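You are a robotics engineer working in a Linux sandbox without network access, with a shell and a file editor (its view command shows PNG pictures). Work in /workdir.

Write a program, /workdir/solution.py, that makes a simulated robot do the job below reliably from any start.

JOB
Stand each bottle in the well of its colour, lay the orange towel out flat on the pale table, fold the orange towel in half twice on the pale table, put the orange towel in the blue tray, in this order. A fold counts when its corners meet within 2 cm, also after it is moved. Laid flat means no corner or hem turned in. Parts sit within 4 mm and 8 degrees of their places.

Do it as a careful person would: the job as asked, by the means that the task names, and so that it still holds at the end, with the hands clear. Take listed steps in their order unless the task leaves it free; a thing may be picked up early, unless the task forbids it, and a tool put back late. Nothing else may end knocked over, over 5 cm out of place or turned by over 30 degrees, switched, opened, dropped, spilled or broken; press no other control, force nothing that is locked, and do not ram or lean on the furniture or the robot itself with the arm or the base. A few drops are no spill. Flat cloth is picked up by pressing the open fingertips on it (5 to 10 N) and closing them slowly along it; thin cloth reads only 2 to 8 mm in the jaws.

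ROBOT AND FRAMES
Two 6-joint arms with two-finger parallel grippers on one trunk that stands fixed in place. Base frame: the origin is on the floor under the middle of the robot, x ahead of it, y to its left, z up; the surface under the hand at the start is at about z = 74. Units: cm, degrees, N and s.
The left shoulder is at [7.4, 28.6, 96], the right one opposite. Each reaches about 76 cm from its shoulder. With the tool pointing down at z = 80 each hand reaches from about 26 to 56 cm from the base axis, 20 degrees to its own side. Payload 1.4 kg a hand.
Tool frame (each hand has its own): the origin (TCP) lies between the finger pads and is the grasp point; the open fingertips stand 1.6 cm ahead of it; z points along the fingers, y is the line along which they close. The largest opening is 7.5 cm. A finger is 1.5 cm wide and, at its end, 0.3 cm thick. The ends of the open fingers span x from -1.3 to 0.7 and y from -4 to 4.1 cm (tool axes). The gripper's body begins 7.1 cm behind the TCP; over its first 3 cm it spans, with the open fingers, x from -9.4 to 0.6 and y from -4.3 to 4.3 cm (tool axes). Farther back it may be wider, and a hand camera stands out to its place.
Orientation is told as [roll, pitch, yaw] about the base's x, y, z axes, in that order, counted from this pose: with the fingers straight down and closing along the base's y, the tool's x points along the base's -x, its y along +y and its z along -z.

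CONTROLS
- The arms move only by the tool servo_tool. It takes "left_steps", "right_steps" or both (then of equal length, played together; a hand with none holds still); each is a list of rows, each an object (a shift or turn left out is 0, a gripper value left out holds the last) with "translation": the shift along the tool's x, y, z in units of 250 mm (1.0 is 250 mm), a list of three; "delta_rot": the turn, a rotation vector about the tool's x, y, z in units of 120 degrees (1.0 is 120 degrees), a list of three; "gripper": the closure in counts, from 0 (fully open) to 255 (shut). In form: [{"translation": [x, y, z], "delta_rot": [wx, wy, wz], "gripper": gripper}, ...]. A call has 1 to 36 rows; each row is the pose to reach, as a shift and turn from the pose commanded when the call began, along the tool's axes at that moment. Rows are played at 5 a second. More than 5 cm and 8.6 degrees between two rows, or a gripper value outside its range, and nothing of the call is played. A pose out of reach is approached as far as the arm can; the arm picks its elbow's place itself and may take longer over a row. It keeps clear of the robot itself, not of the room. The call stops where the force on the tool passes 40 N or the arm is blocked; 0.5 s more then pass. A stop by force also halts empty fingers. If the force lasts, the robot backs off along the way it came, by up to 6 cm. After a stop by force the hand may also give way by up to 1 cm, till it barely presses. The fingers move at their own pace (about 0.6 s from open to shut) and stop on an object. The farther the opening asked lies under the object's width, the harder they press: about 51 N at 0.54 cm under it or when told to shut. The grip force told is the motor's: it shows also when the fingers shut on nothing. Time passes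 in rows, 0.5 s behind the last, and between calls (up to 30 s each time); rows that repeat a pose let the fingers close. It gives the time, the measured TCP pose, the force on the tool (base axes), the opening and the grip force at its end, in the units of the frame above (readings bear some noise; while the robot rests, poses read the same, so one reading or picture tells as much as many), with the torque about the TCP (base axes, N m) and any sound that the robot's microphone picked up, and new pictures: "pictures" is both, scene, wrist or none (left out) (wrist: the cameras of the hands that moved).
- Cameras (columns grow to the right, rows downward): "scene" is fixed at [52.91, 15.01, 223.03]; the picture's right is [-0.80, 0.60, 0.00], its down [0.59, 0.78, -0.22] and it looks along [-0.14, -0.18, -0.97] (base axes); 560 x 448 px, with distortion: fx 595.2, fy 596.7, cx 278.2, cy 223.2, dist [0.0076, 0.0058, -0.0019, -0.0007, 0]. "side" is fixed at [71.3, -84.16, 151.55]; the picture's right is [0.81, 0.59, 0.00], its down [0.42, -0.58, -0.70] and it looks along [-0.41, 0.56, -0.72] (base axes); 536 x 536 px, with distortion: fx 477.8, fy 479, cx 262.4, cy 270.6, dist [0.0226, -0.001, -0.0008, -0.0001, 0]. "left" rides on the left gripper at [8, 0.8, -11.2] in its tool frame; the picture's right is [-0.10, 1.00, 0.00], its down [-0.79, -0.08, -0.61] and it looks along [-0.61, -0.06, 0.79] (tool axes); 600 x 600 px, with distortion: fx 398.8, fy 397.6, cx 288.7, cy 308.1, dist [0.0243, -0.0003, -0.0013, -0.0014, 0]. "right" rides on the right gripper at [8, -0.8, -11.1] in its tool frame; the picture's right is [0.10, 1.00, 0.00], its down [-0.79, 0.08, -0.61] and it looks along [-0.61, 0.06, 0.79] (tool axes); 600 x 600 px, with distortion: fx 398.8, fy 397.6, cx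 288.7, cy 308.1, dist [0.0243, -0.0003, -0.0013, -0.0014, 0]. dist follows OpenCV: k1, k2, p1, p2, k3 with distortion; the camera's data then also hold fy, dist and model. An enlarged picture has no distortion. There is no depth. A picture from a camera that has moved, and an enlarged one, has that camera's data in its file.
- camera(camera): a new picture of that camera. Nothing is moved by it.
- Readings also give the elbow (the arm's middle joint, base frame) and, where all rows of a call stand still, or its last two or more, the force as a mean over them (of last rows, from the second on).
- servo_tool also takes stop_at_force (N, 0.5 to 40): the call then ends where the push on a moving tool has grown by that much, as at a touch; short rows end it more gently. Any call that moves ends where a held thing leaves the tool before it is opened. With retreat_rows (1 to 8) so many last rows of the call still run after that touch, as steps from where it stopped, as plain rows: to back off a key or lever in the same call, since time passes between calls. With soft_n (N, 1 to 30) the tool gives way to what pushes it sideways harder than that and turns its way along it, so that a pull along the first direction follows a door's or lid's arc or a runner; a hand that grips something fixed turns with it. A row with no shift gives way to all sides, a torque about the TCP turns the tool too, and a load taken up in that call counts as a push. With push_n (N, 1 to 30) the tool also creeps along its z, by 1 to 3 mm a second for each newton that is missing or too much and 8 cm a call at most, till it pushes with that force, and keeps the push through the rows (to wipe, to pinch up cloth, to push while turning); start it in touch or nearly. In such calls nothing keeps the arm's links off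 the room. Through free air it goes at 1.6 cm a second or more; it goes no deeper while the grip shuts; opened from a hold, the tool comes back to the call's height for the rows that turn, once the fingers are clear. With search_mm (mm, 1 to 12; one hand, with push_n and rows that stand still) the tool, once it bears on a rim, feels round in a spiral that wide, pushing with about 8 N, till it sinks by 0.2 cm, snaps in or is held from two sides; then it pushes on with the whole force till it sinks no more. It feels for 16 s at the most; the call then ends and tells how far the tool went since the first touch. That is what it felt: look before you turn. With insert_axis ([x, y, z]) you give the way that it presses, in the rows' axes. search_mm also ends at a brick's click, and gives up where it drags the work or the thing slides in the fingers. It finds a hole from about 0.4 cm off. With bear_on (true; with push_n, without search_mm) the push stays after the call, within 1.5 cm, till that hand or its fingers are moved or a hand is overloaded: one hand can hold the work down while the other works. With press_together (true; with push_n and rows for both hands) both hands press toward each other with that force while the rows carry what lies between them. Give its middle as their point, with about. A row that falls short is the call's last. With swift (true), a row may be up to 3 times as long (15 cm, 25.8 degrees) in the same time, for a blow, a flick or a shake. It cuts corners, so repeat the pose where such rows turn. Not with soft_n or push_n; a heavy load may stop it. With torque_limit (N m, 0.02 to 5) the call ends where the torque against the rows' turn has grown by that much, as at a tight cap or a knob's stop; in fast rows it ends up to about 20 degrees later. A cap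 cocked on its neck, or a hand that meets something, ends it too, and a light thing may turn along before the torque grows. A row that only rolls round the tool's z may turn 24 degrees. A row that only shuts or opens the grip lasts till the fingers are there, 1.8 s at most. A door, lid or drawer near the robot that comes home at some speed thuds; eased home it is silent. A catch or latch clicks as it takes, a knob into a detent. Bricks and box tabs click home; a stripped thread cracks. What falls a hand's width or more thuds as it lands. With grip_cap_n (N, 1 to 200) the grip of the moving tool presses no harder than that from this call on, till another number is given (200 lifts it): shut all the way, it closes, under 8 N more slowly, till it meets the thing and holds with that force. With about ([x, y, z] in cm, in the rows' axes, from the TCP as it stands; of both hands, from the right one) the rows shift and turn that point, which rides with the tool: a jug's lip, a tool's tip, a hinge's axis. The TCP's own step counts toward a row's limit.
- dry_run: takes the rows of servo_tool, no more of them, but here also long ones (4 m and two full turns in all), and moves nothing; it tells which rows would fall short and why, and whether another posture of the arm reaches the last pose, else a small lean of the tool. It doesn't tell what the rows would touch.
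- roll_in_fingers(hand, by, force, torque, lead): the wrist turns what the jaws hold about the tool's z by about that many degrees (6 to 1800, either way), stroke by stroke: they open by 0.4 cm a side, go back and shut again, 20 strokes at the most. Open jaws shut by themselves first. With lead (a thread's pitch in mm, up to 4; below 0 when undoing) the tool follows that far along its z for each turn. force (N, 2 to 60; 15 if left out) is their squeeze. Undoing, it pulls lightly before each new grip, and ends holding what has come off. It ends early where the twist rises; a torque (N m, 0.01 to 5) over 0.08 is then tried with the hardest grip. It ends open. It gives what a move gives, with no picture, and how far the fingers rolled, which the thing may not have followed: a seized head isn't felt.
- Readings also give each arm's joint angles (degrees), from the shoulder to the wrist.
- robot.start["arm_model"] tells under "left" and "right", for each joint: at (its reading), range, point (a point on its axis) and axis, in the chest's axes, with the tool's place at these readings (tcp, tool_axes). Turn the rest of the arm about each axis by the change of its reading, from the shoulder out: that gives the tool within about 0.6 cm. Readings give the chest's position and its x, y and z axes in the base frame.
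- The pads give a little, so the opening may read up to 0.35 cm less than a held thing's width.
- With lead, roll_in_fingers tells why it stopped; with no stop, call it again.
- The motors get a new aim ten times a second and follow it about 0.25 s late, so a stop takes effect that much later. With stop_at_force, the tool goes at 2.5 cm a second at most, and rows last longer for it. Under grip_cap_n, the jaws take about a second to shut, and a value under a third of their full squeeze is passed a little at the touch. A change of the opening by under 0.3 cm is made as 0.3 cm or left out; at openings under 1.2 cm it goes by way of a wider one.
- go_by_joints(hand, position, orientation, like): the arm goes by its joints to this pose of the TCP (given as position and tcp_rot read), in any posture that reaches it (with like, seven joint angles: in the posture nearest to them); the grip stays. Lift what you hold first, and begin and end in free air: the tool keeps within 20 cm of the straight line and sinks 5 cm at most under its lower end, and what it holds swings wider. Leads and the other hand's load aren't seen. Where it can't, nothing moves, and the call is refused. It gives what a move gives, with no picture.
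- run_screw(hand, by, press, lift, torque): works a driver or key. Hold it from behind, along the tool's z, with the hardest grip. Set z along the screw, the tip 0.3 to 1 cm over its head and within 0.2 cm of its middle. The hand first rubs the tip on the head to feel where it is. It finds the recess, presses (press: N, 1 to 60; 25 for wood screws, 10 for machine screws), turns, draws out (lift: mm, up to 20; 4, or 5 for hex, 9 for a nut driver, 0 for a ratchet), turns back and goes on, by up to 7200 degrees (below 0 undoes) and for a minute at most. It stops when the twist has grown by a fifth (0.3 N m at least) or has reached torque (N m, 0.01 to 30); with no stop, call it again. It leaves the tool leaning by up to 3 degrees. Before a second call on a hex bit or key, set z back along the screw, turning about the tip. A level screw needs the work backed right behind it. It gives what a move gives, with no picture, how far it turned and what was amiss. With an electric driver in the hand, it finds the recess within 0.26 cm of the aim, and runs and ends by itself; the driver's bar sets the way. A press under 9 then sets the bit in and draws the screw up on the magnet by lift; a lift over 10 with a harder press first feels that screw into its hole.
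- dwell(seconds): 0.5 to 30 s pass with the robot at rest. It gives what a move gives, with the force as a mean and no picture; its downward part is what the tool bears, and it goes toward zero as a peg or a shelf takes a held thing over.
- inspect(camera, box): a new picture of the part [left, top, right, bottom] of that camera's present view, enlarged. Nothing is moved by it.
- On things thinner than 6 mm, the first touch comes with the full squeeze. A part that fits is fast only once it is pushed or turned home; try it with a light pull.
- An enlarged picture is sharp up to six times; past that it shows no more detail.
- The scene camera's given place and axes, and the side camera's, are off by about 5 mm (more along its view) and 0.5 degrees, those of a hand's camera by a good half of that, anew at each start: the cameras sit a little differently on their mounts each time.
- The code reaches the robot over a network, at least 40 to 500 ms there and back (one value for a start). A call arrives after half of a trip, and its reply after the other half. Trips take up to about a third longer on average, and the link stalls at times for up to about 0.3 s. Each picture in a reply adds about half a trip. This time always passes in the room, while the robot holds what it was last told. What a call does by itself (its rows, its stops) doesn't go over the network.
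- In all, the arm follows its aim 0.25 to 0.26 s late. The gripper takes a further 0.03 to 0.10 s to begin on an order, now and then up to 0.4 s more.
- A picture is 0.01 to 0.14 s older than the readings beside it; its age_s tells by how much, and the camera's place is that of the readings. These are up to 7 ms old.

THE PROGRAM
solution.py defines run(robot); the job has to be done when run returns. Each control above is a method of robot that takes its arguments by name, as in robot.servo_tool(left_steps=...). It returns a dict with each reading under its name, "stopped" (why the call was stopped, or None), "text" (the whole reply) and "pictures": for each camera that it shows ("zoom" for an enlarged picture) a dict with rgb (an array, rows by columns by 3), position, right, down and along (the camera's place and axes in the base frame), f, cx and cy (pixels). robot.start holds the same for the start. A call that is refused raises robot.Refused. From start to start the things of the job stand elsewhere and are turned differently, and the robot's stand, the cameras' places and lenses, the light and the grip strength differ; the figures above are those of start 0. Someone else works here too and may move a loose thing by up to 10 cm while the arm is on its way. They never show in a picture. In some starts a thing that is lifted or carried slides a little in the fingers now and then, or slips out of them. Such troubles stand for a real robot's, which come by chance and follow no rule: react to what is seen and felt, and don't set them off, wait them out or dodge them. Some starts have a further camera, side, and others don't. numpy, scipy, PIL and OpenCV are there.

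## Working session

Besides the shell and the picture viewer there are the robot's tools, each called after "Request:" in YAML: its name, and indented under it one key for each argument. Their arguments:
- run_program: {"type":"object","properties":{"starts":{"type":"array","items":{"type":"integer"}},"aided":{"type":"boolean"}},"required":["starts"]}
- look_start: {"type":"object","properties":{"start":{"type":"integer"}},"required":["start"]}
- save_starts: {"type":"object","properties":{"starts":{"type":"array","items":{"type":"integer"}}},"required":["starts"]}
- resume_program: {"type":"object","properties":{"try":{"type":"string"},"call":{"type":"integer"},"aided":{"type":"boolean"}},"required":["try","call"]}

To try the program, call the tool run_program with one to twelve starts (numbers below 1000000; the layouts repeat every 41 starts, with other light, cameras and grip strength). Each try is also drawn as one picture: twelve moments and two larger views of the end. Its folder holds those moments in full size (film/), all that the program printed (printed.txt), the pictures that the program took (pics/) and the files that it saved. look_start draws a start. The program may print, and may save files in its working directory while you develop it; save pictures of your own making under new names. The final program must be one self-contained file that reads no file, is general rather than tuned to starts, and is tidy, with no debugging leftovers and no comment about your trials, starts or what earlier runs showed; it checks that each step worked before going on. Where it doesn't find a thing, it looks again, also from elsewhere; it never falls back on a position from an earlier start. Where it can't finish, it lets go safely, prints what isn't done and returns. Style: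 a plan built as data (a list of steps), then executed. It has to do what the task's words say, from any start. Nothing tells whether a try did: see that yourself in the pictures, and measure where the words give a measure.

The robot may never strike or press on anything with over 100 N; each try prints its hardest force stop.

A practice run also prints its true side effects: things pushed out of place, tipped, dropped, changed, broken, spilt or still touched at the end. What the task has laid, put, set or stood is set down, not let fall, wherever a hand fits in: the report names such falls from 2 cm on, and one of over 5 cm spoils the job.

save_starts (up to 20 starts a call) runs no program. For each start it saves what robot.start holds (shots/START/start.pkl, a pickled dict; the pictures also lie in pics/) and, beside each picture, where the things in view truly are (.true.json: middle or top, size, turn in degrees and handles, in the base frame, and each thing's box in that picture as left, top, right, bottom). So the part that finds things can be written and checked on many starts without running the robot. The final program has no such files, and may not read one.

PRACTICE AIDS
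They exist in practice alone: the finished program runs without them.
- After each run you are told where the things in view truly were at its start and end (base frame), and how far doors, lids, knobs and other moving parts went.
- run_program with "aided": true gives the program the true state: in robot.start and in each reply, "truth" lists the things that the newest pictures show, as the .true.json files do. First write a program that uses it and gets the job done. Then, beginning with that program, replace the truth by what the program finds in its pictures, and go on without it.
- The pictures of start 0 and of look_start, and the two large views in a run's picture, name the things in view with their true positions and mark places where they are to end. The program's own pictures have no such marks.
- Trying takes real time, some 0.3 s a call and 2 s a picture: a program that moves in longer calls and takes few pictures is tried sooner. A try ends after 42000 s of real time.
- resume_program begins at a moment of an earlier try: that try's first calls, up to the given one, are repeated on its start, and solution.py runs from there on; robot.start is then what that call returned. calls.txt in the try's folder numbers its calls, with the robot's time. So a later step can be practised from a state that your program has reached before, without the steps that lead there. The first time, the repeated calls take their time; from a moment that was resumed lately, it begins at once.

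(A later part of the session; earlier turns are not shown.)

```bash
cd /workdir; cat src/p7_cloth.py; cat src/p9_job.py
```

```text
# ---------------------------------------------------------------- handling cloth

EMPTY_JAWS = 0.03
SPLAY = 36.0
TILTS = combinations(*[range(-105, 106, 15)] * 3).T
TILTS = TILTS[norm(TILTS) <= 106]
PLATE_BERTH = OWN_BODY[0]._replace(rounding=1.5)

# One finger pins the cloth at the anchor. The other starts outside it, lower by the tilt, and
# sweeps along the bearing inward. Without drift, both sweep toward each other.
Pinch = namedtuple("Pinch", "anchor inward opening tilt drift", defaults=[1])


def best_pair(poses, costs):
    """The least cost for one or both hands, and the pose or row of poses that each takes for it."""
    if len(poses) == 1:
        (hand, total), = costs.items()
        return total.min(), {hand: chosen(poses[hand], total.argmin())}
    few = {hand: np.argsort(costs[hand])[:90] for hand in HANDS}
    (left, radii), (right, _) = (arm_balls(hand, chosen(poses[hand], few[hand]), HAND_ROOM)
                                 for hand in HANDS)
    gap = norm(left[:, None, ..., :7, None, :] - right[..., None, :7, :]) - radii[:7, None] - radii[:7]
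    total = (costs["left"][few["left"], None] + costs["right"][few["right"]]
             + tightness(gap.reshape(*gap.shape[:2], -1).min(-1)))
    picks = np.unravel_index(total.argmin(), total.shape)
    return total.min(), {hand: chosen(poses[hand], few[hand][k]) for hand, k in zip(HANDS, picks)}


def to_inner_finger(pinch, R):
    return R[..., 1] * np.sign(R[..., 1] @ heading(pinch.inward))[..., None]


def closed_to(pinch, pose, width):
    """The pose at which jaws that have closed to this width keep to the anchor and to the table."""
    drift = pinch.drift * (pinch.opening - width) / 2
    return shifted(pose, drift * to_inner_finger(pinch, pose.R) * [1, 1, -1])


def plan_pinches(rig, pinches, obstacles, freedom, then=None, yaws=(90, -90), leans=range(-36, 43, 6)):
    """The cost and the hands' poses for their pinches.

    freedom tells how far the jaws may turn, and then gives each hand a motion that is to follow.
    """
    off, flip, lean = combinations(freedom * np.arange(-2, 3) / 1.5, yaws, leans)
    poses, costs, obstacles = {}, {}, obstacles + [PLATE_BERTH]
    for hand, pinch in pinches.items():
        R = (attitude(pinch.inward + flip + off, 0, -np.sign(flip) * pinch.tilt)
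             @ turn_by(np.outer(lean, [0, -1, 0])))
        tips = pinch.anchor - pinch.opening / 2 * to_inner_finger(pinch, R)
        # A leaning finger stands on one corner of its end.
        tips += 0.5 * R[..., 0] * np.clip(3 * R[:, 2:, 0], -1, 1)
        poses[hand] = low = tip_pose(tips, R)
        other = rig.arms[opposite(hand)].aim if len(pinches) == 1 else None
        costs[hand] = (off / freedom) ** 2 + (lean / 25) ** 2 + sum(
            awkwardness(rig, hand, shifted(low, z * UP), obstacles, pinch.opening, other) / 2
            for z in (0, 7, TRAVEL_Z - pinch.anchor[2]))
        if then:
            later = awkwardness(rig, hand, joined(then[hand], low), obstacles)
            change = np.hypot(np.subtract.outer(off + flip, off + flip), np.subtract.outer(lean, lean))
            costs[hand] += np.minimum((later + (change / 20) ** 2).min(1), 30)
    return best_pair(poses, costs)


def hover(rig, poses, obstacles, opening):
    """Bring open hands a little over their poses, from above."""
    approach(rig, {hand: aloft(pose) for hand, pose in poses.items()}, obstacles, opening=opening)
    rig.travel({hand: [shifted(pose, z * UP) for z in (7, 5)] for hand, pose in poses.items()})


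def gather(rig, pinches, poses):
    """Press open fingertips on the cloth, and close them along it."""
    opening = pinches[next(iter(poses))].opening
    widths = np.r_[[opening] * 4, np.arange(opening, 1.2, -0.5), 0]
    # Rows in which a hand stands still would each wait for the fingers.
    ways = {hand: [shifted(closed_to(pinches[hand], pose, width), 0.12 * (1 - k % 2) * pose.R[:, 0])
                   for k, width in enumerate(widths)] for hand, pose in poses.items()}
    down = unit(sum(-UP @ pose.R for pose in poses.values()))
    if rig.move(ways, opening=widths, push_n=6, insert_axis=down.tolist()):
        rig.set_jaws(poses, 0.0, push_n=6, insert_axis=down.tolist())


def pinch_cloth(rig, pinches, poses, together=False):
    """Pinch cloth up from above; gives the point of it that each hand pinned."""
    rig.travel({hand: [shifted(pose, z * UP) for z in (2.5, 1, 0)] for hand, pose in poses.items()},
               loaded=True)
    for group in [poses] if together else [{hand: pose} for hand, pose in poses.items()]:
        gather(rig, pinches, group)
    pinned = {hand: rig.arms[hand].tip for hand in poses}
    rig.travel({hand: [Pose(rig.arms[hand].pose.p + 3.5 * UP, pose.R)]
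                for hand, pose in poses.items()}, speed=8)
    check_hold(rig, poses)
    return pinned


def holding(rig):
    return [hand for hand, arm in rig.arms.items() if EMPTY_JAWS < arm.opening < 3]


def check_hold(rig, hands):
    for hand in hands:
        if hand not in holding(rig):
            raise Trouble(f"the {hand} hand holds no cloth")


def pursue(rig, ways, **options):
    """Lead hands through their waypoints, going on where a pose between two of them falls short."""
    hand = next(iter(ways))
    for _ in range(4):
        path = stacked([rig.arms[hand].aim] + ways[hand]).p
        stopped = rig.move(ways, **options)
        if stopped != OUT_OF_REACH:
            break
        away = norm(path - rig.arms[hand].pose.p)
        passed = np.argmin(away[:-1] + away[1:] - norm(np.diff(path, axis=0)))
        ways = {name: way[passed:] for name, way in ways.items()}
    return stopped


def carry(rig, stations, obstacles, pitching=0.5, **options):
    """Lead held cloth through stations.

    A station is ({hand: the fingertip's place with the tool's axes}, how far these may turn).
    pitching is what a turn about the line between the hands costs, as against other turns.
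    """
    poses = {hand: arm.aim for hand, arm in rig.arms.items()}
    ways, obstacles = {hand: [] for hand in stations[0][0]}, obstacles + [PLATE_BERTH]
    for tips, freedom in stations:
        between = unit(tips["left"].p - tips["right"].p) if len(tips) > 1 else np.zeros(3)
        turned = (norm(TILTS) ** 2 + (pitching - 1) * (TILTS @ between) ** 2) / freedom ** 2
        choices, costs = {}, {}
        for hand, tip in tips.items():
            choices[hand] = tip_pose(tip.p, turn_by(TILTS) @ tip.R)
            motion = norm(inverse(hand, choices[hand]) - inverse(hand, poses[hand]))
            other = None if len(tips) > 1 else poses[opposite(hand)]
            costs[hand] = (turned + (motion / 120) ** 2
                           + awkwardness(rig, hand, choices[hand], obstacles, other=other))
        cost, best = best_pair(choices, costs)
        dbg("  carry", [(h[0], tips[h].p, turn_vector(best[h].R @ tips[h].R.T).round()) for h in tips], cost)  #dbg
        if np.isinf(cost):
            raise Trouble("the cloth cannot be carried there")
        poses.update(best)
        for hand in tips:
            ways[hand].append(best[hand])
    stopped = pursue(rig, ways, loaded=len(ways) > 1, **options)
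    if stopped and (stopped == OUT_OF_REACH or "stop_at_force" not in options):
        raise Trouble(stopped)
    check_hold(rig, ways)


def station(yaws, line, ahead, height, span, splay, freedom, lean=0.0):
    """Hands over a line on the table; splay turns their jaws toward the corners' diagonals.

    ahead, height, splay and lean are for both hands alike, or pairs for the left and the right one.
    """
    rows = np.transpose(np.broadcast_arrays(ahead, [span / 2, -span / 2], height, splay, lean))
    return {hand: Pose(placed(line, row[:3]),
                       line.R @ turn("y", -row[4]) @ attitude(yaws[hand] + HANDS[hand] * row[3]))
            for hand, row in zip(HANDS, rows) if hand in yaws}, freedom


def paired(hand, own, other):
    """A hand's own value and the other hand's, as a pair for the left and the right one."""
    return (own, other) if hand == "left" else (other, own)


def yaw_to_cloth(pinch, pose):
    return 90 * np.sign(wrapped(yaw_of(pose.R) - pinch.inward))


def let_go(rig, outward, obstacles, dabs=()):
    """Open the jaws with the inner fingers at rest, and leave each the way that its hem points.

    On their way these fingers dab the hem down, at the given distances.
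    """
    aims, widths = {hand: rig.arms[hand].aim for hand in outward}, np.arange(1.5, 5.6)

    def leg(hand, width, along, rise):
        aim = aims[hand]
        drift = aim.R[:, 1] * np.sign(aim.R[:, 1] @ outward[hand])
        pose = shifted(aim, drift * (width - 0.5) / 2 + along * outward[hand] + rise * UP)
        lowest = placed(pose, FINGERTIP)[2] - abs(drift[2]) * width / 2
        return shifted(pose, max(TABLE_Z + 0.9 - lowest, 0) * UP)

    def room_along(hand, way):
        return min(clearance(hand, stacked(way), obstacles + [PLATE_BERTH], widths[-1]).min(), 0.3)

    rig.move({hand: [leg(hand, w, 0, 0) for w in widths] for hand in aims}, opening=widths, loaded=True)
    # A hem that is to be dabbed at its very end is first left free to spring open.
    path = [(0, 2.2), (dabs[0] - 1, 1)] if dabs and dabs[0] > 1 else []
    path += [(at + 0.2 * k, rise) for at in dabs for k, rise in enumerate((0.2, -1.1, -1.1, 0.3))]
    path += [(dabs[-1] + 1, 2), (dabs[-1] + 1.2, 4)] if dabs else [(0.6, 0.3), (1, 2), (1.5, 4)]
    rig.move({hand: max(([leg(hand, widths[-1], share * along, rise) for along, rise in path]
                         for share in (1, 0.5, 0)), key=partial(room_along, hand)) for hand in aims},
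             speed=8, loaded=True)
    raise_hands(rig, obstacles, outward)


# ---------------------------------------------------------------- the job

# act makes one attempt and looks at its outcome, done judges that outcome, recover makes ready for
# another attempt after a mishap, and needs is the step whose outcome this one builds on.
Step = namedtuple("Step", "name act done recover attempts needs")


def recover_bottles(rig, room):
    if not holds_bottle(rig, room):
        room.held = None
        rig.set_jaws(HANDS, 3.9, grip_cap_n=200)
    survey_bench(rig, room)
    if room.held:
        park_bottle(rig, room)


def recover_towel(rig, room):
    """Lay down whatever cloth the hands still hold, and look at it afresh."""
    hands = holding(rig)
    if hands:
        lane, arms = plan_lane(room.obstacles())[1], rig.arms
        tips = np.array([arms[hand].tip for hand in hands])
        for hand in set(HANDS) - set(hands):
            rig.set_jaws([hand], 5.0)
            raise_hands(rig, room.obstacles(), [hand])
        drop = tips[:, 2].max() - TABLE_Z - 3.5
        with contextlib.suppress(Trouble):
            if drop > 20 and len(hands) == 1:
                make_way(rig, opposite(hands[0]), room.obstacles())
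            way = placed(lane, [30, 0, 0]) - tips.mean(0) if drop > 20 else 0
            carry(rig, [({hand: Pose(at_height(tip + way * along, tip[2] - drop * down), arms[hand].aim.R)
                          for hand, tip in zip(hands, tips)}, 40) for along, down in ((0.7, 0.3), (1, 1))],
                  room.obstacles(but=["tray"]), speed=12)
    rig.set_jaws(HANDS, 5.0)
    survey_towel(rig, room)


def build_plan():
    """The steps of the job, in their order."""
    ready = Step("calibrate the arms and the cameras", calibrate, lambda room: room.calibrated,
                 lambda rig, room: raise_hands(rig, []), 3, None)
    bench = Step("find the bottles' holder", survey_bench, lambda room: room.holder,
                 recover_bottles, 3, ready)
    bottles = Step("stand each bottle in its well", seat_next_bottle, all_seated,
                   recover_bottles, 30, bench)
    found = Step("find the towel and the tray", survey_towel, lambda room: room.towel and room.tray,
                 recover_towel, 3, bottles)
    roomy = Step("make room for the towel", make_room, lambda room: room.tray and spare_room(room) > 3.6,
                 recover_towel, 2, found)
    flat = Step("lay the towel out flat", flatten_towel, lies_flat, recover_towel, 30, found)
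    halved = Step("fold the towel in half", partial(fold_towel, fold=FIRST_FOLD), is_halved,
                  recover_towel, 8, flat)
    turned = Step("turn the halved towel", turn_towel, is_turned, recover_towel, 10, halved)
    quartered = Step("fold the towel in half again", partial(fold_towel, fold=SECOND_FOLD), is_quartered,
                     recover_towel, 8, turned)
    stowed = Step("put the towel in the tray", put_in_tray, is_stowed, recover_towel, 8, quartered)
    tidy = Step("put the tray back", lambda rig, room: push_tray(rig, room, -room.tray_shift),
                lambda room: abs(room.tray_shift) < 2, recover_towel, 3, None)
    return [ready, bench, bottles, found, roomy, flat, halved, turned, quartered, stowed, tidy]


def carry_out(rig, room, step):
    """Attempt a step until it is done, making good the steps that it builds on if need be."""
    while not step.done(room):
        if room.tries[step.name] >= step.attempts or step.needs and not carry_out(rig, room, step.needs):
            return False
        room.tries[step.name] += 1
        dbg("STEP", step.name, room.tries[step.name]); dbg_cap(60 if "flat" in step.name else 200)  #dbg
        for action in (step.act, step.recover, step.recover, step.recover):
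            try:
                action(rig, room)
                break
            except Trouble as trouble:
                print(f"{step.name}: {trouble}")
                dbg("TROUBLE", trouble)  #dbg
    return True


def run(robot):
    rig, room, undone = Rig(robot), Room(), []
    for step in build_plan():
        if step.needs in undone or not carry_out(rig, room, step):
            undone.append(step)
    print("Not done: " + "; ".join(step.name for step in undone) if undone else "The job is done.")
```

```bash
cd /workdir; sed -n 240,400p src/p8_towel.py; cat src/p6_towel_see.py
```

```text
            if sights[0][1] @ sight[1] < 0.95 and miss < 1.3 and norm((lowest - top)[:2]) < 16:
                return lowest
        lowest = top + np.clip(lowest - top, [-10, -10, -55], [10, 10, -22])
    raise Trouble("the hanging towel's end cannot be made out")


def catch_lowest(rig, room, hand):
    """Take the lowest point of the hanging towel, which is always a corner.

    The hand comes with its camera up, so that its slanting fingers reach no cloth higher up.
    """
    top, obstacles = rig.arms[opposite(hand)].tip, room.obstacles()
    for attempt in range(3):
        goal = find_lowest(rig, room, hand) + (1.9 + 0.7 * attempt) * UP
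        start, *way = level_poses(rig, hand, goal, obstacles, [(9, 2.5), (-0.3, 2.5), (-0.3, 0)], 80, 180,
                                  lambda yaw: heading(yaw) @ (goal - top) / 4)
        approach(rig, {hand: start}, obstacles + [hanging_room(rig, opposite(hand))])
        rig.go(hand, *way, speed=14)
        if PICS: rig.hand_view(hand)  #dbg
        rig.set_jaws([hand], 0.0)
        for _ in range(3):
            rig.call("dwell", seconds=0.8)
            if rig.arms[hand].opening < 1:
                break
        if PICS: rig.hand_view(hand); dbg("caught", hand_span(rig), rig.arms[hand].opening, *_true_towel())  #dbg
        if hand in holding(rig):
            return
        rig.go(hand, start, opening=FULL_OPENING)
    raise Trouble(f"the {hand} hand missed the hanging towel's end")


def tip_over(rig, room, lane, yaws, high):
    """Turn the towel that hangs from the high hand end over end, with the other hand at its foot."""
    length = 0.92 * hand_span(rig)
    span = max(0.54 * length, 19)
    top, drop = HANG_HEIGHT - 5, np.sqrt(max(length ** 2 - span ** 2, 0))
    first, last = (station(yaws, shifted(lane, HANDS[hand] * (6 - span / 2) * lane.R[:, 1]), 15,
                           paired(hand, top, top - drop), span, paired(hand, -140, -60), 60,
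                           paired(hand, 70, 30)) for hand in (high, opposite(high)))
    level = station(yaws, lane, 13, top - drop / 2, max(length, span), -90, 60, 30)
    if PICS: carry(rig, [first, level], room.obstacles(), speed=18); dbg_side(rig, 32)  #dbg
    if PICS: return carry(rig, [last], room.obstacles(), speed=18)  #dbg
    carry(rig, [first, level, last], room.obstacles(), speed=18)


# Speed, rest and places (ahead, height) that lay a hanging towel away from the robot. Its free end
# has to touch down slowly and at a flat angle, or the hem gets tucked under.
LAYING_AWAY = [(12, 4, [(1.5, 45.5)]), (6, 0, [(3, 44.5), (18, 37.5)]), (15, 0, [(26, 28), (33, 17), (37, 5)])]


def take_next_tip(rig, room, lane, hands, spot):
    """Let the first of these hands go, and pinch up the tip of the towel that lies near a spot."""
    let_go(rig, {hands[0]: lane.R[:, 0]}, room.obstacles())
    clear_view(rig, spot + circle(12), room.obstacles(), hands)
    room.towel = find_towel(rig.look_around(spot, 26), partial(behind_arms, rig))
    dbg_side(rig)  #dbg
    tips = [tip for tip in tips_near(room.towel, spot, 2.5) if norm(tip - spot) < 15]
    return take_tip(rig, room, lane, hands, tips[:2])


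def trail_corner(rig, room, lane, hand):
    """Trail a caught corner out and pinch it from the table, so that the towel hangs open from it."""
    hang(rig, room, lane, hand, CAUGHT)
    carry(rig, [station({hand: CAUGHT}, lane, ahead, height, 12, -150, 60, lean) for ahead, height, lean
                in ((9, 42, 45), (8, 19, 40), (19, 12, 35), (30, 3, 25))], room.obstacles(), speed=17)
    spot = at_height(rig.arms[hand].tip, TABLE_Z) + 2 * lane.R[:, 0]
    return take_next_tip(rig, room, lane, [hand, opposite(hand)], spot)


def exchange_corner(rig, room, lane, yaws, hand):
    """Lay a hand's end of the diagonal away, and take the corner beside the other end; gives its yaw."""
    pair = partial(paired, hand)
    for speed, rest, places in LAYING_AWAY:
        carry(rig, [station(yaws, lane, pair(ahead, 9), pair(height + 1, 9), 24, pair(-130, -50), 60, pair(45, 0))
                    for ahead, height in places], room.obstacles(), speed=speed, rest=rest)
    return take_next_tip(rig, room, lane, [hand], placed(lane, [8, 12 * HANDS[hand], 0]))[1]


def stretch(rig, room, lane, yaws):
    """Lift the towel and draw it taut between the hands; gives the span for that."""
    over, slack = partial(station, yaws, lane, 12), max(0.85 * hand_span(rig), 17)
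    carry(rig, [over(24, slack, -SPLAY, 60), over(42, slack, -10, 60)], room.obstacles())
    carry(rig, [over(42, 52, -35, 60)], room.obstacles(), stop_at_force=7)
    dbg("span", slack, hand_span(rig) - 0.7)  #dbg
    dbg_side(rig, 32)  #dbg
    return hand_span(rig) - 0.7


def take_short_edge(rig, room, lane, unfolding):
    """Go from corner to corner of the crumpled towel, up to a short edge; gives the yaws and span.

    The hand that came second leads the next time, since its side of the towel hangs out best.
    """
    spot = placed(lane, [5, 12 * HANDS[room.lead], 0])
    tips = tips_near(room.towel, spot, 9) + list(room.towel.points[::30])
    # With both fingertips on the cloth, a pinch takes the top layer alone and so undoes folds.
    high, yaw = take_tip(rig, room, lane, [room.lead, opposite(room.lead)], tips, 7.2 if unfolding else 4.3)
    mishaps = 0
    for _ in range(7):
        low = room.lead = opposite(high)
        dbg_cap()  #dbg
        yaws = {high: yaw, low: CAUGHT}
        try:
            hang(rig, room, lane, high, yaw)
            catch_lowest(rig, room, low)
            diagonal = hand_span(rig) > 47
            tip_over(rig, room, lane, yaws, high)
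            if not diagonal:
                high, yaw = low, CAUGHT
                high, yaw = trail_corner(rig, room, lane, low)
                continue
            yaws[low] = exchange_corner(rig, room, lane, yaws, low)
            span = stretch(rig, room, lane, yaws)
            if 20.5 < span < 31.5:
                return yaws, span
        except Trouble:
            dbg("MISHAP", sys.exc_info()[1])  #dbg
            mishaps += 1
            if mishaps > 2 or high not in holding(rig):
                raise
    raise Trouble("no short edge of the towel came to hand")


def shake_out(rig, room, lane, yaws, span):
    """Lay the hanging towel away from the robot, so that its free end lies open."""
    for speed, rest, places in LAYING_AWAY:
        carry(rig, [station(yaws, lane, *place, span, 0, 60) for place in places], room.obstacles(),
              speed=speed, rest=rest)
    let_go(rig, dict.fromkeys(yaws, -lane.R[:, 0]), room.obstacles())


def hand_span(rig):
    return norm(rig.arms["left"].tip - rig.arms["right"].tip)


def lift_edge(rig, room, lane, corners):
    """Lift the towel by the corners of its near edge; gives the hands' yaws and span."""
    yaws, span = take_edge(rig, room, lane, corners)
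    over = partial(station, yaws, edge_between(*corners))
    carry(rig, [over(4, 9, span, -SPLAY, 30), over(8, 28, span, -SPLAY / 2, 45)], room.obstacles(), speed=16)
    return yaws, span


def draw_out(rig, room, lane, yaws, span):
    """Set the hanging towel's free end down far away, and draw the rest back to the robot."""
    over, obstacles = partial(station, yaws, lane), room.obstacles()
    reach = next(ahead for ahead in np.arange(52, 0, -0.5) if all(
        norm((placed(lane, [ahead, side * span / 2, 0]) - shoulder(hand))[:2]) < HIGH_REACH
        for hand, side in HANDS.items()))
    carry(rig, [over(26, 47, span, 0, 60), over(reach, 45.5, span, 0, 60)], obstacles, speed=16, rest=4)
    carry(rig, [over(reach - back, height, span, 0, 60) for back, height in ((0, 43.3), (3, 41.3), (7, 38.5))],
          obstacles, speed=6)
    carry(rig, [over(reach - 19, 27, span, -10, 45), over(max(reach - 30, 11), 16, span, -20, 30),
                over(6.5, 7, span, -SPLAY, 20), over(0.5, 1.6, span, -SPLAY, 15)],
          obstacles + [PLATE_BERTH._replace(rounding=3.8)], speed=11)
    dbg_hold(rig)  #dbg
    let_go(rig, {hand: -lane.R @ heading(-side * SPLAY) for hand, side in HANDS.items()},
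           obstacles, (0.7, 1.8))


def flatten_towel(rig, room):
# ---------------------------------------------------------------- seeing the towel

TOWEL_LENGTH, TOWEL_WIDTH, LAYER = 44.8, 29.8, 0.6
# Points of the outline, anticlockwise and a quarter of a cm apart, and which of them are truly
# the towel's edge rather than that of the picture or of an arm.
Outline = namedtuple("Outline", "points sure")
# inward halves the corner; flaw is near 0 where it is square and sharp, with straight sides.
Corner = namedtuple("Corner", "point inward angle flaw")
# Corners and sides run anticlockwise from the near left; ragged is the outline's distance from them.
Sheet = namedtuple("Sheet", "pose corners sides ragged")


def find_towel(view, hidden, height=LAYER):
    """The towel's outline in a view; hidden tells which points of the table cannot be seen."""
    orange = coloured(view, "orange")
    parts = patches(morph(mask_from_above(view, orange, TABLE), cv2.MORPH_OPEN, 3), 900)
    if not parts:
        raise Trouble("the orange towel is not in sight")
    extent = TABLE.point(np.argwhere(parts[0]))
    grid = Grid(extent.min(0) - 5, extent.max(0) + 5, 0.08)
    mask = morph(mask_from_above(view, orange, grid, TABLE_Z + 0.7 * height), cv2.MORPH_OPEN, 2)
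    contours = cv2.findContours(mask.astype(np.uint8), cv2.RETR_EXTERNAL, cv2.CHAIN_APPROX_NONE)[0]
    points = smoothed(grid.point(max(contours, key=cv2.contourArea)[:, 0, ::-1]), 2)
    along = np.r_[0, np.cumsum(norm(np.diff(points, axis=0)))]
    points = np.stack([np.interp(np.arange(0, along[-1], 0.25), along, v) for v in points.T], -1)
    beside = points + 0.7 * unit(np.cross(np.roll(points, -2, 0) - np.roll(points, 2, 0), UP))
    on_wood = minimum_filter1d(sample(wooden(view), view.pixel(beside)), 7, mode="wrap") > 0.9
    return Outline(points, view.shows(points, 4) & (on_wood | ~hidden(points)))


def smoothed(loop, sigma):
    return gaussian_filter1d(loop, sigma, axis=0, mode="wrap")


def area_within(points):
    return np.cross(points, np.roll(points, -1, 0))[:, 2].sum() / 2


def find_corners(outline):
    """All places where the outline juts out."""
    loop = smoothed(outline.points, 1.2)
    near, middle, far = (np.array([np.roll(loop, -k, 0), np.roll(loop, k, 0)]) for k in (4, 10, 16))
    sides = unit(far - near)
    angle = (bearing(sides[1]) - bearing(sides[0])) % 360
    bent = norm(np.cross(middle - near, sides)).sum(0)
    blunt = norm(np.cross(outline.points - near, sides)).sum(0)
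    flaw = ((angle - 88) / 15) ** 2 + (bent / 0.2) ** 2 + (np.maximum(blunt - 0.25, 0) / 0.3) ** 2
    jut = (bearing(middle[1] - loop) - bearing(middle[0] - loop)) % 360
    peaks = ((jut == minimum_filter1d(jut, 21, mode="wrap")) & (jut < 155)
             & minimum_filter1d(outline.sure, 17, mode="wrap"))
    inward = unit(np.cross(UP, middle[0] - middle[1]))
    return [Corner(outline.points[k], inward[k], angle[k], flaw[k]) for k in np.flatnonzero(peaks)]


def sight_lowest(view):
    """The line of sight to the lowest point of the hanging towel, if that is in view."""
    mask = morph(coloured(view, "orange"), cv2.MORPH_OPEN, 3)
    for part in patches(mask, 1500):
        rays = unit(view.ray(np.argwhere(part)[:, ::-1]))
        if rays[:, 2].max() > 0.4:
            dbg_lowest(view, mask, unit(rays[rays[:, 2] < rays[:, 2].min() + 0.015].mean(0)))  #dbg
            return view.pose.p, unit(rays[rays[:, 2] < rays[:, 2].min() + 0.015].mean(0))
    return None


def crossing(sights, guess):
    """The point nearest to lines of sight, and by how much they miss it; guess settles what they leave open."""
    def misses(point):
        return np.array([np.cross(point - eye, ray) for eye, ray in sights])

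    point = least_squares(lambda point: np.append(misses(point), 0.06 * (point - guess)[:2]), guess).x
    return point, norm(misses(point)).max()


def edge_between(left, right):
    """A frame in the middle of an edge, with its y toward the left end."""
    return frame(at_height((left + right) / 2, TABLE_Z), bearing(left - right) - 90)


def fit_sheet(outline):
    """The four-sided figure that is nearest to an outline."""
    facing = (cv2.minAreaRect(outline.points[:, :2].astype(np.float32))[2] + 45) % 90 - 45
    corners = outline.points[(outline.points @ heading(facing + 135 + 90 * np.arange(4)).T).argmax(0)]
    sides = np.roll(corners, -1, 0) - corners
    inside = np.cross(unit(sides), outline.points[:, None] - corners)[..., 2].min(1)
    facing = bearing(sides[1] - sides[3] + np.cross(UP, sides[0] - sides[2]))
    return Sheet(frame(corners.mean(0), facing), corners, norm(sides), abs(inside).max())
```

```bash
cd /workdir; python3 dev/x4.py 063 'fold the towel in half again' 6 320; cat dev/x4.py dev/s.py dev/g.py; cat src/dbg.py
```

```text
# x4.py RUNPREFIX 'step name' : top views at the end of that step
import sys,os,re,glob;sys.path.insert(0,'/workdir/dev');os.chdir('/tmp')
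from v import *
from sol import *
I=[];N=[]
for d in sorted(glob.glob('/workdir/runs/'+sys.argv[1]+'*')):
    r=os.path.basename(d);V=views(r);log=open(d+'/log.txt').read()
    for m in re.finditer(r'STEP ('+sys.argv[2]+r') \d',log):
        k=re.search(r'\[(\d+) \d+s\] TOWEL',log[m.end():])
        if not k: continue
        S=[v for v in V if v.n==int(k[1])][0];o=find_towel(S,lambda p:p[:,0]<0).points
        I.append(S.from_above(S.rgb,Grid.around((o.min(0)+o.max(0))/2,np.ptp(o,axis=0).max()/2+1.5,.06),75)[::-1,::-1]);N.append(r[9:]+':'+k[1])
montage(I,int(sys.argv[3]),'/workdir/viz/a.jpg',N,int(sys.argv[4]))
#!/usr/bin/env python3
# s.py run cols size first last [names]: views and side pictures in order; full scene views skipped
import sys,glob,os;sys.path.insert(0,'/workdir/dev');os.chdir('/tmp')
from v import *
import sol
def items(run,a,b,names=()):
    I=[]
    for v in views(run):
        if not a<=v.n<=b or (names and v.name not in names): continue
        if v.name=='scene':
            c=v.point(np.array(v.rgb.shape[1::-1])/2,74);r=sol.norm(c-v.pose.p)*v.rgb.shape[0]/v.K[0,0]/2
            if r>42 and 'full' not in names: continue
            I.append((v.n,v.from_above(v.rgb,sol.Grid.around(c,r,r/250),74.6)[::-1,::-1],'top'))
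        elif os.path.exists(f'/workdir/runs/{run}/d{v.n:03d}_low.jpg'): I.append((v.n,cv2.imread(f'/workdir/runs/{run}/d{v.n:03d}_low.jpg')[...,::-1],v.name[0]))
        elif v.pose.R[2,2]>-0.3: I.append((v.n,v.rgb[::-1,::-1],v.name[0]))
        else: I.append((v.n,v.rgb[30:480,75:525],v.name[0]))
    for f in glob.glob(f'/workdir/runs/{run}/d*_side.jpg'):
        n=int(os.path.basename(f)[1:].split('_')[0])
        if a<=n<=b and (not names or 'side' in names): I.append((n,cv2.imread(f)[...,::-1],'side'))
    return sorted(I,key=lambda i:i[0])
if __name__=='__main__':
    a=sys.argv;I=[(r.split('start')[1]+':%d%s'%(n,k[0]),im) for r in a[1].split(',') for n,im,k in items(r,int(a[4]),int(a[5]),a[6:])]
    montage([i[1] for i in I],int(a[2]),'/workdir/viz/a.jpg',[i[0] for i in I],int(a[3]));print(len(I))
#!/usr/bin/env python3
# g.py RUNPREFIX: true corners, relative to the lowest, in the frame of the towel's own sides (a = out over the hems, b = out over the fold-2 open side)
import sys,os,glob;sys.path.insert(0,'/workdir/dev');os.chdir('/tmp')
from v import *
from sol import *
def row(t):
    c=np.array(t['own_corners']);o=np.array(t['corners']);m=np.array(t['centre'])
    if not 0.2<t['lies_open']<0.6: return
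    e=np.roll(o,-1,0)-o;e[:,2]=0
    ang=np.degrees(np.angle(np.sum(np.exp(4j*np.radians(bearing(e))))))/4
    dirs=heading(ang+90*np.arange(4));mid=c.mean(0)-m;mid[2]=0
    a=dirs[(dirs@mid).argmax()];b=np.cross(UP,a)
    f=lambda p,q:'(%5.1f %5.1f z%4.1f)'%((p-q)@a,(p-q)@b,p[2]-q[2])
    if t['lies_open']>0.4:
        P=sorted([sorted([c[0],c[3]],key=lambda p:p[2]),sorted([c[1],c[2]],key=lambda p:p[2])],key=lambda p:-p[0]@b)
        return 'half L '+f(P[0][1],P[0][0])+' R '+f(P[1][1],P[1][0])
    k=c[:,2].argmin();order=[k,3-k,(3-k)^1,k^1]
    d=lambda i,j:norm((c[order[i]]-c[order[j]])[:2])
    return 'quart '+' '.join(f(c[i],c[k]) for i in order[1:])+'  pairs 12 %.1f 34 %.1f 23 %.1f 14 %.1f | 13 %.1f 24 %.1f'%(d(0,1),d(2,3),d(1,2),d(0,3),d(0,2),d(1,3))
for d in sorted(glob.glob('/workdir/runs/'+sys.argv[1]+'*')):
    r=os.path.basename(d);print(r);last=None
    if not os.path.exists(d+'/views.pkl'): continue
    for v in views(r):
        t=v.truth.get('orange towel')
        if t and v.name=='scene' and min(v.openings.values())>3:
            s=row(t)
            if s and s!=last: print('  ',v.n,s)
            last=s

# ---- development only
import pickle, traceback, sys, time
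np.set_printoptions(precision=2, suppress=True, linewidth=220)
_LOG = open('log.txt', 'w', buffering=1)
_S = dict(n=0, t=0, truth={}, views=0, last=None)
def _f(x): return round(float(x), 2) if isinstance(x, (float, np.floating)) else x
def dbg(*a): print('[%d %.0fs]' % (_S['n'], _S['t']), *map(_f, a), file=_LOG)
def dbg_move(rig, hand, goal, reply, options):
    arm = rig.arms[hand]
    dbg('   mv', hand[0], 'tip', arm.tip, 'err', arm.read.p - goal.p, norm(turn_vector(goal.R.T @ arm.read.R)), 'F', arm.force, 'w', arm.opening, options or '', reply['stopped'] or '',
        [l for l in reply['text'].split('\n') if not l.startswith(('left_', 'right_', 'chest', 'time', 'left joints', 'right joints', 'stopped in'))] or '')
def dbg_view(rig, view, name):
    _S['views'] += 1
    view.id = _S['n']
    with open('views.pkl', 'ab') as f:
        pickle.dump(dict(n=_S['n'], name=name, jpg=cv2.imencode('.jpg', view.rgb, [1, 97, cv2.IMWRITE_JPEG_SAMPLING_FACTOR, cv2.IMWRITE_JPEG_SAMPLING_FACTOR_444])[1], K=view.K, pose=tuple(view.pose), balance=view.balance, truth=dict(_S['truth']),
                         tools={h: tuple(a.pose) for h, a in rig.arms.items()}, openings={h: a.opening for h, a in rig.arms.items()}), f)
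def dbg_img(name, rgb): cv2.imwrite('d%03d_%s.jpg' % (_S['n'], name), np.ascontiguousarray(rgb[..., ::-1]))
def truth(name): return _S['truth'].get(name)
def _take_truth(reply):
    for t in reply.get('truth') or []: _S['truth'][t['name']] = t
_call = Rig.call
def _logged(self, control, **k):
    _S['n'] += 1
    reply = _call(self, control, **k)
    _S['t'] = reply.get('time', _S['t']); _S['last'] = reply
    _take_truth(reply)
    return reply
Rig.call = _logged
def save_cal(rig):
    pickle.dump(dict(errors={h: a.errors for h, a in rig.arms.items()}, scene=tuple(rig.scene.pose), balance=rig.balance), open('cal.pkl', 'wb'))
def dbg_bottle(view, mask, pose, room):
    im = view.rgb.copy(); im[morph(mask, cv2.MORPH_GRADIENT, 1) & mask] = (0, 255, 255)
    cv2.polylines(im, [cv2.convexHull(np.round(view.pixel(placed(pose, BOTTLE))).astype(np.int32))], True, (255, 0, 255), 1)
    for w in WELLS: cv2.polylines(im, [np.round(np.clip(view.pixel(placed(room.holder.pose, w + circle(2.125))), -9000, 9000)).astype(np.int32)], True, (0, 0, 0), 1)
    dbg_img('b', im)

def _true_towel():
    t = truth('orange towel')
    if not t: return ''
    c = np.array(t['own_corners'])
    return ('TRUE', c.ravel(), 'top', t['top_z'], 'open', t['lies_open'], 'gaps03,12,01,23', np.array([norm((c[a] - c[b])[:2]) for a, b in ((0, 3), (1, 2), (0, 1), (2, 3))]))
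def dbg_towel(room):
    s = fit_sheet(room.towel)
    dbg('TOWEL area', area_within(room.towel.points), 'at', s.pose.p[:2], bearing(s.pose.R[:, 0]), 'sides', s.sides, 'ragged', s.ragged, 'flaws', [round(c.flaw, 1).item() for c in find_corners(room.towel)])
    dbg('     ', *_true_towel())
PICS = False
def dbg_side(rig, r=24):
    if not PICS or _S.get('side') is False: return
    try:
        if 'side' not in _S: _S['side'] = rig.call('camera', camera='side')['pictures']['side']
        p = np.mean([rig.arms[h].tip for h in holding(rig) or HANDS], axis=0); p[2] = (p[2] + 74) / 2
        v = View.of(_S['side']); px = v.pixel(p + circle(r)); c = px.mean(0); s = max(np.ptp(px, axis=0).max() / 2, 45)
        c = np.clip(c, s, np.array(v.rgb.shape[1::-1]) - s)
        dbg_img('side', rig.call('inspect', camera='side', box=[int(c[0] - s), int(c[1] - s), int(c[0] + s), int(c[1] + s)])['pictures']['zoom']['rgb'])
        dbg('     ', *_true_towel())
    except Trouble: _S['side'] = False
def dbg_hold(rig, side=False):
    if not PICS: return
    for h in holding(rig): rig.hand_view(h)
    if side: dbg_side(rig, 18)
    else: dbg('     ', *_true_towel())
CAP = 900
class Capped(Exception): pass
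def dbg_cap(more=0):
    if _S['t'] > CAP + more: raise Capped
_run, _calibrate = run, calibrate
def calibrate(rig, room): _calibrate(rig, room); save_cal(rig)
def run(robot):
    _take_truth(robot.start)
    try: _run(robot)
    except Capped: print('capped')
def dbg_lowest(view, mask, ray):
    im = view.rgb.copy(); im[morph(mask, cv2.MORPH_GRADIENT, 1) & mask] = (0, 255, 255)
    cv2.circle(im, tuple(int(v) for v in view.pixel(view.pose.p + 20 * ray)), 9, (255, 0, 255), 2)
    dbg_img('low', im[::-1, ::-1])
```

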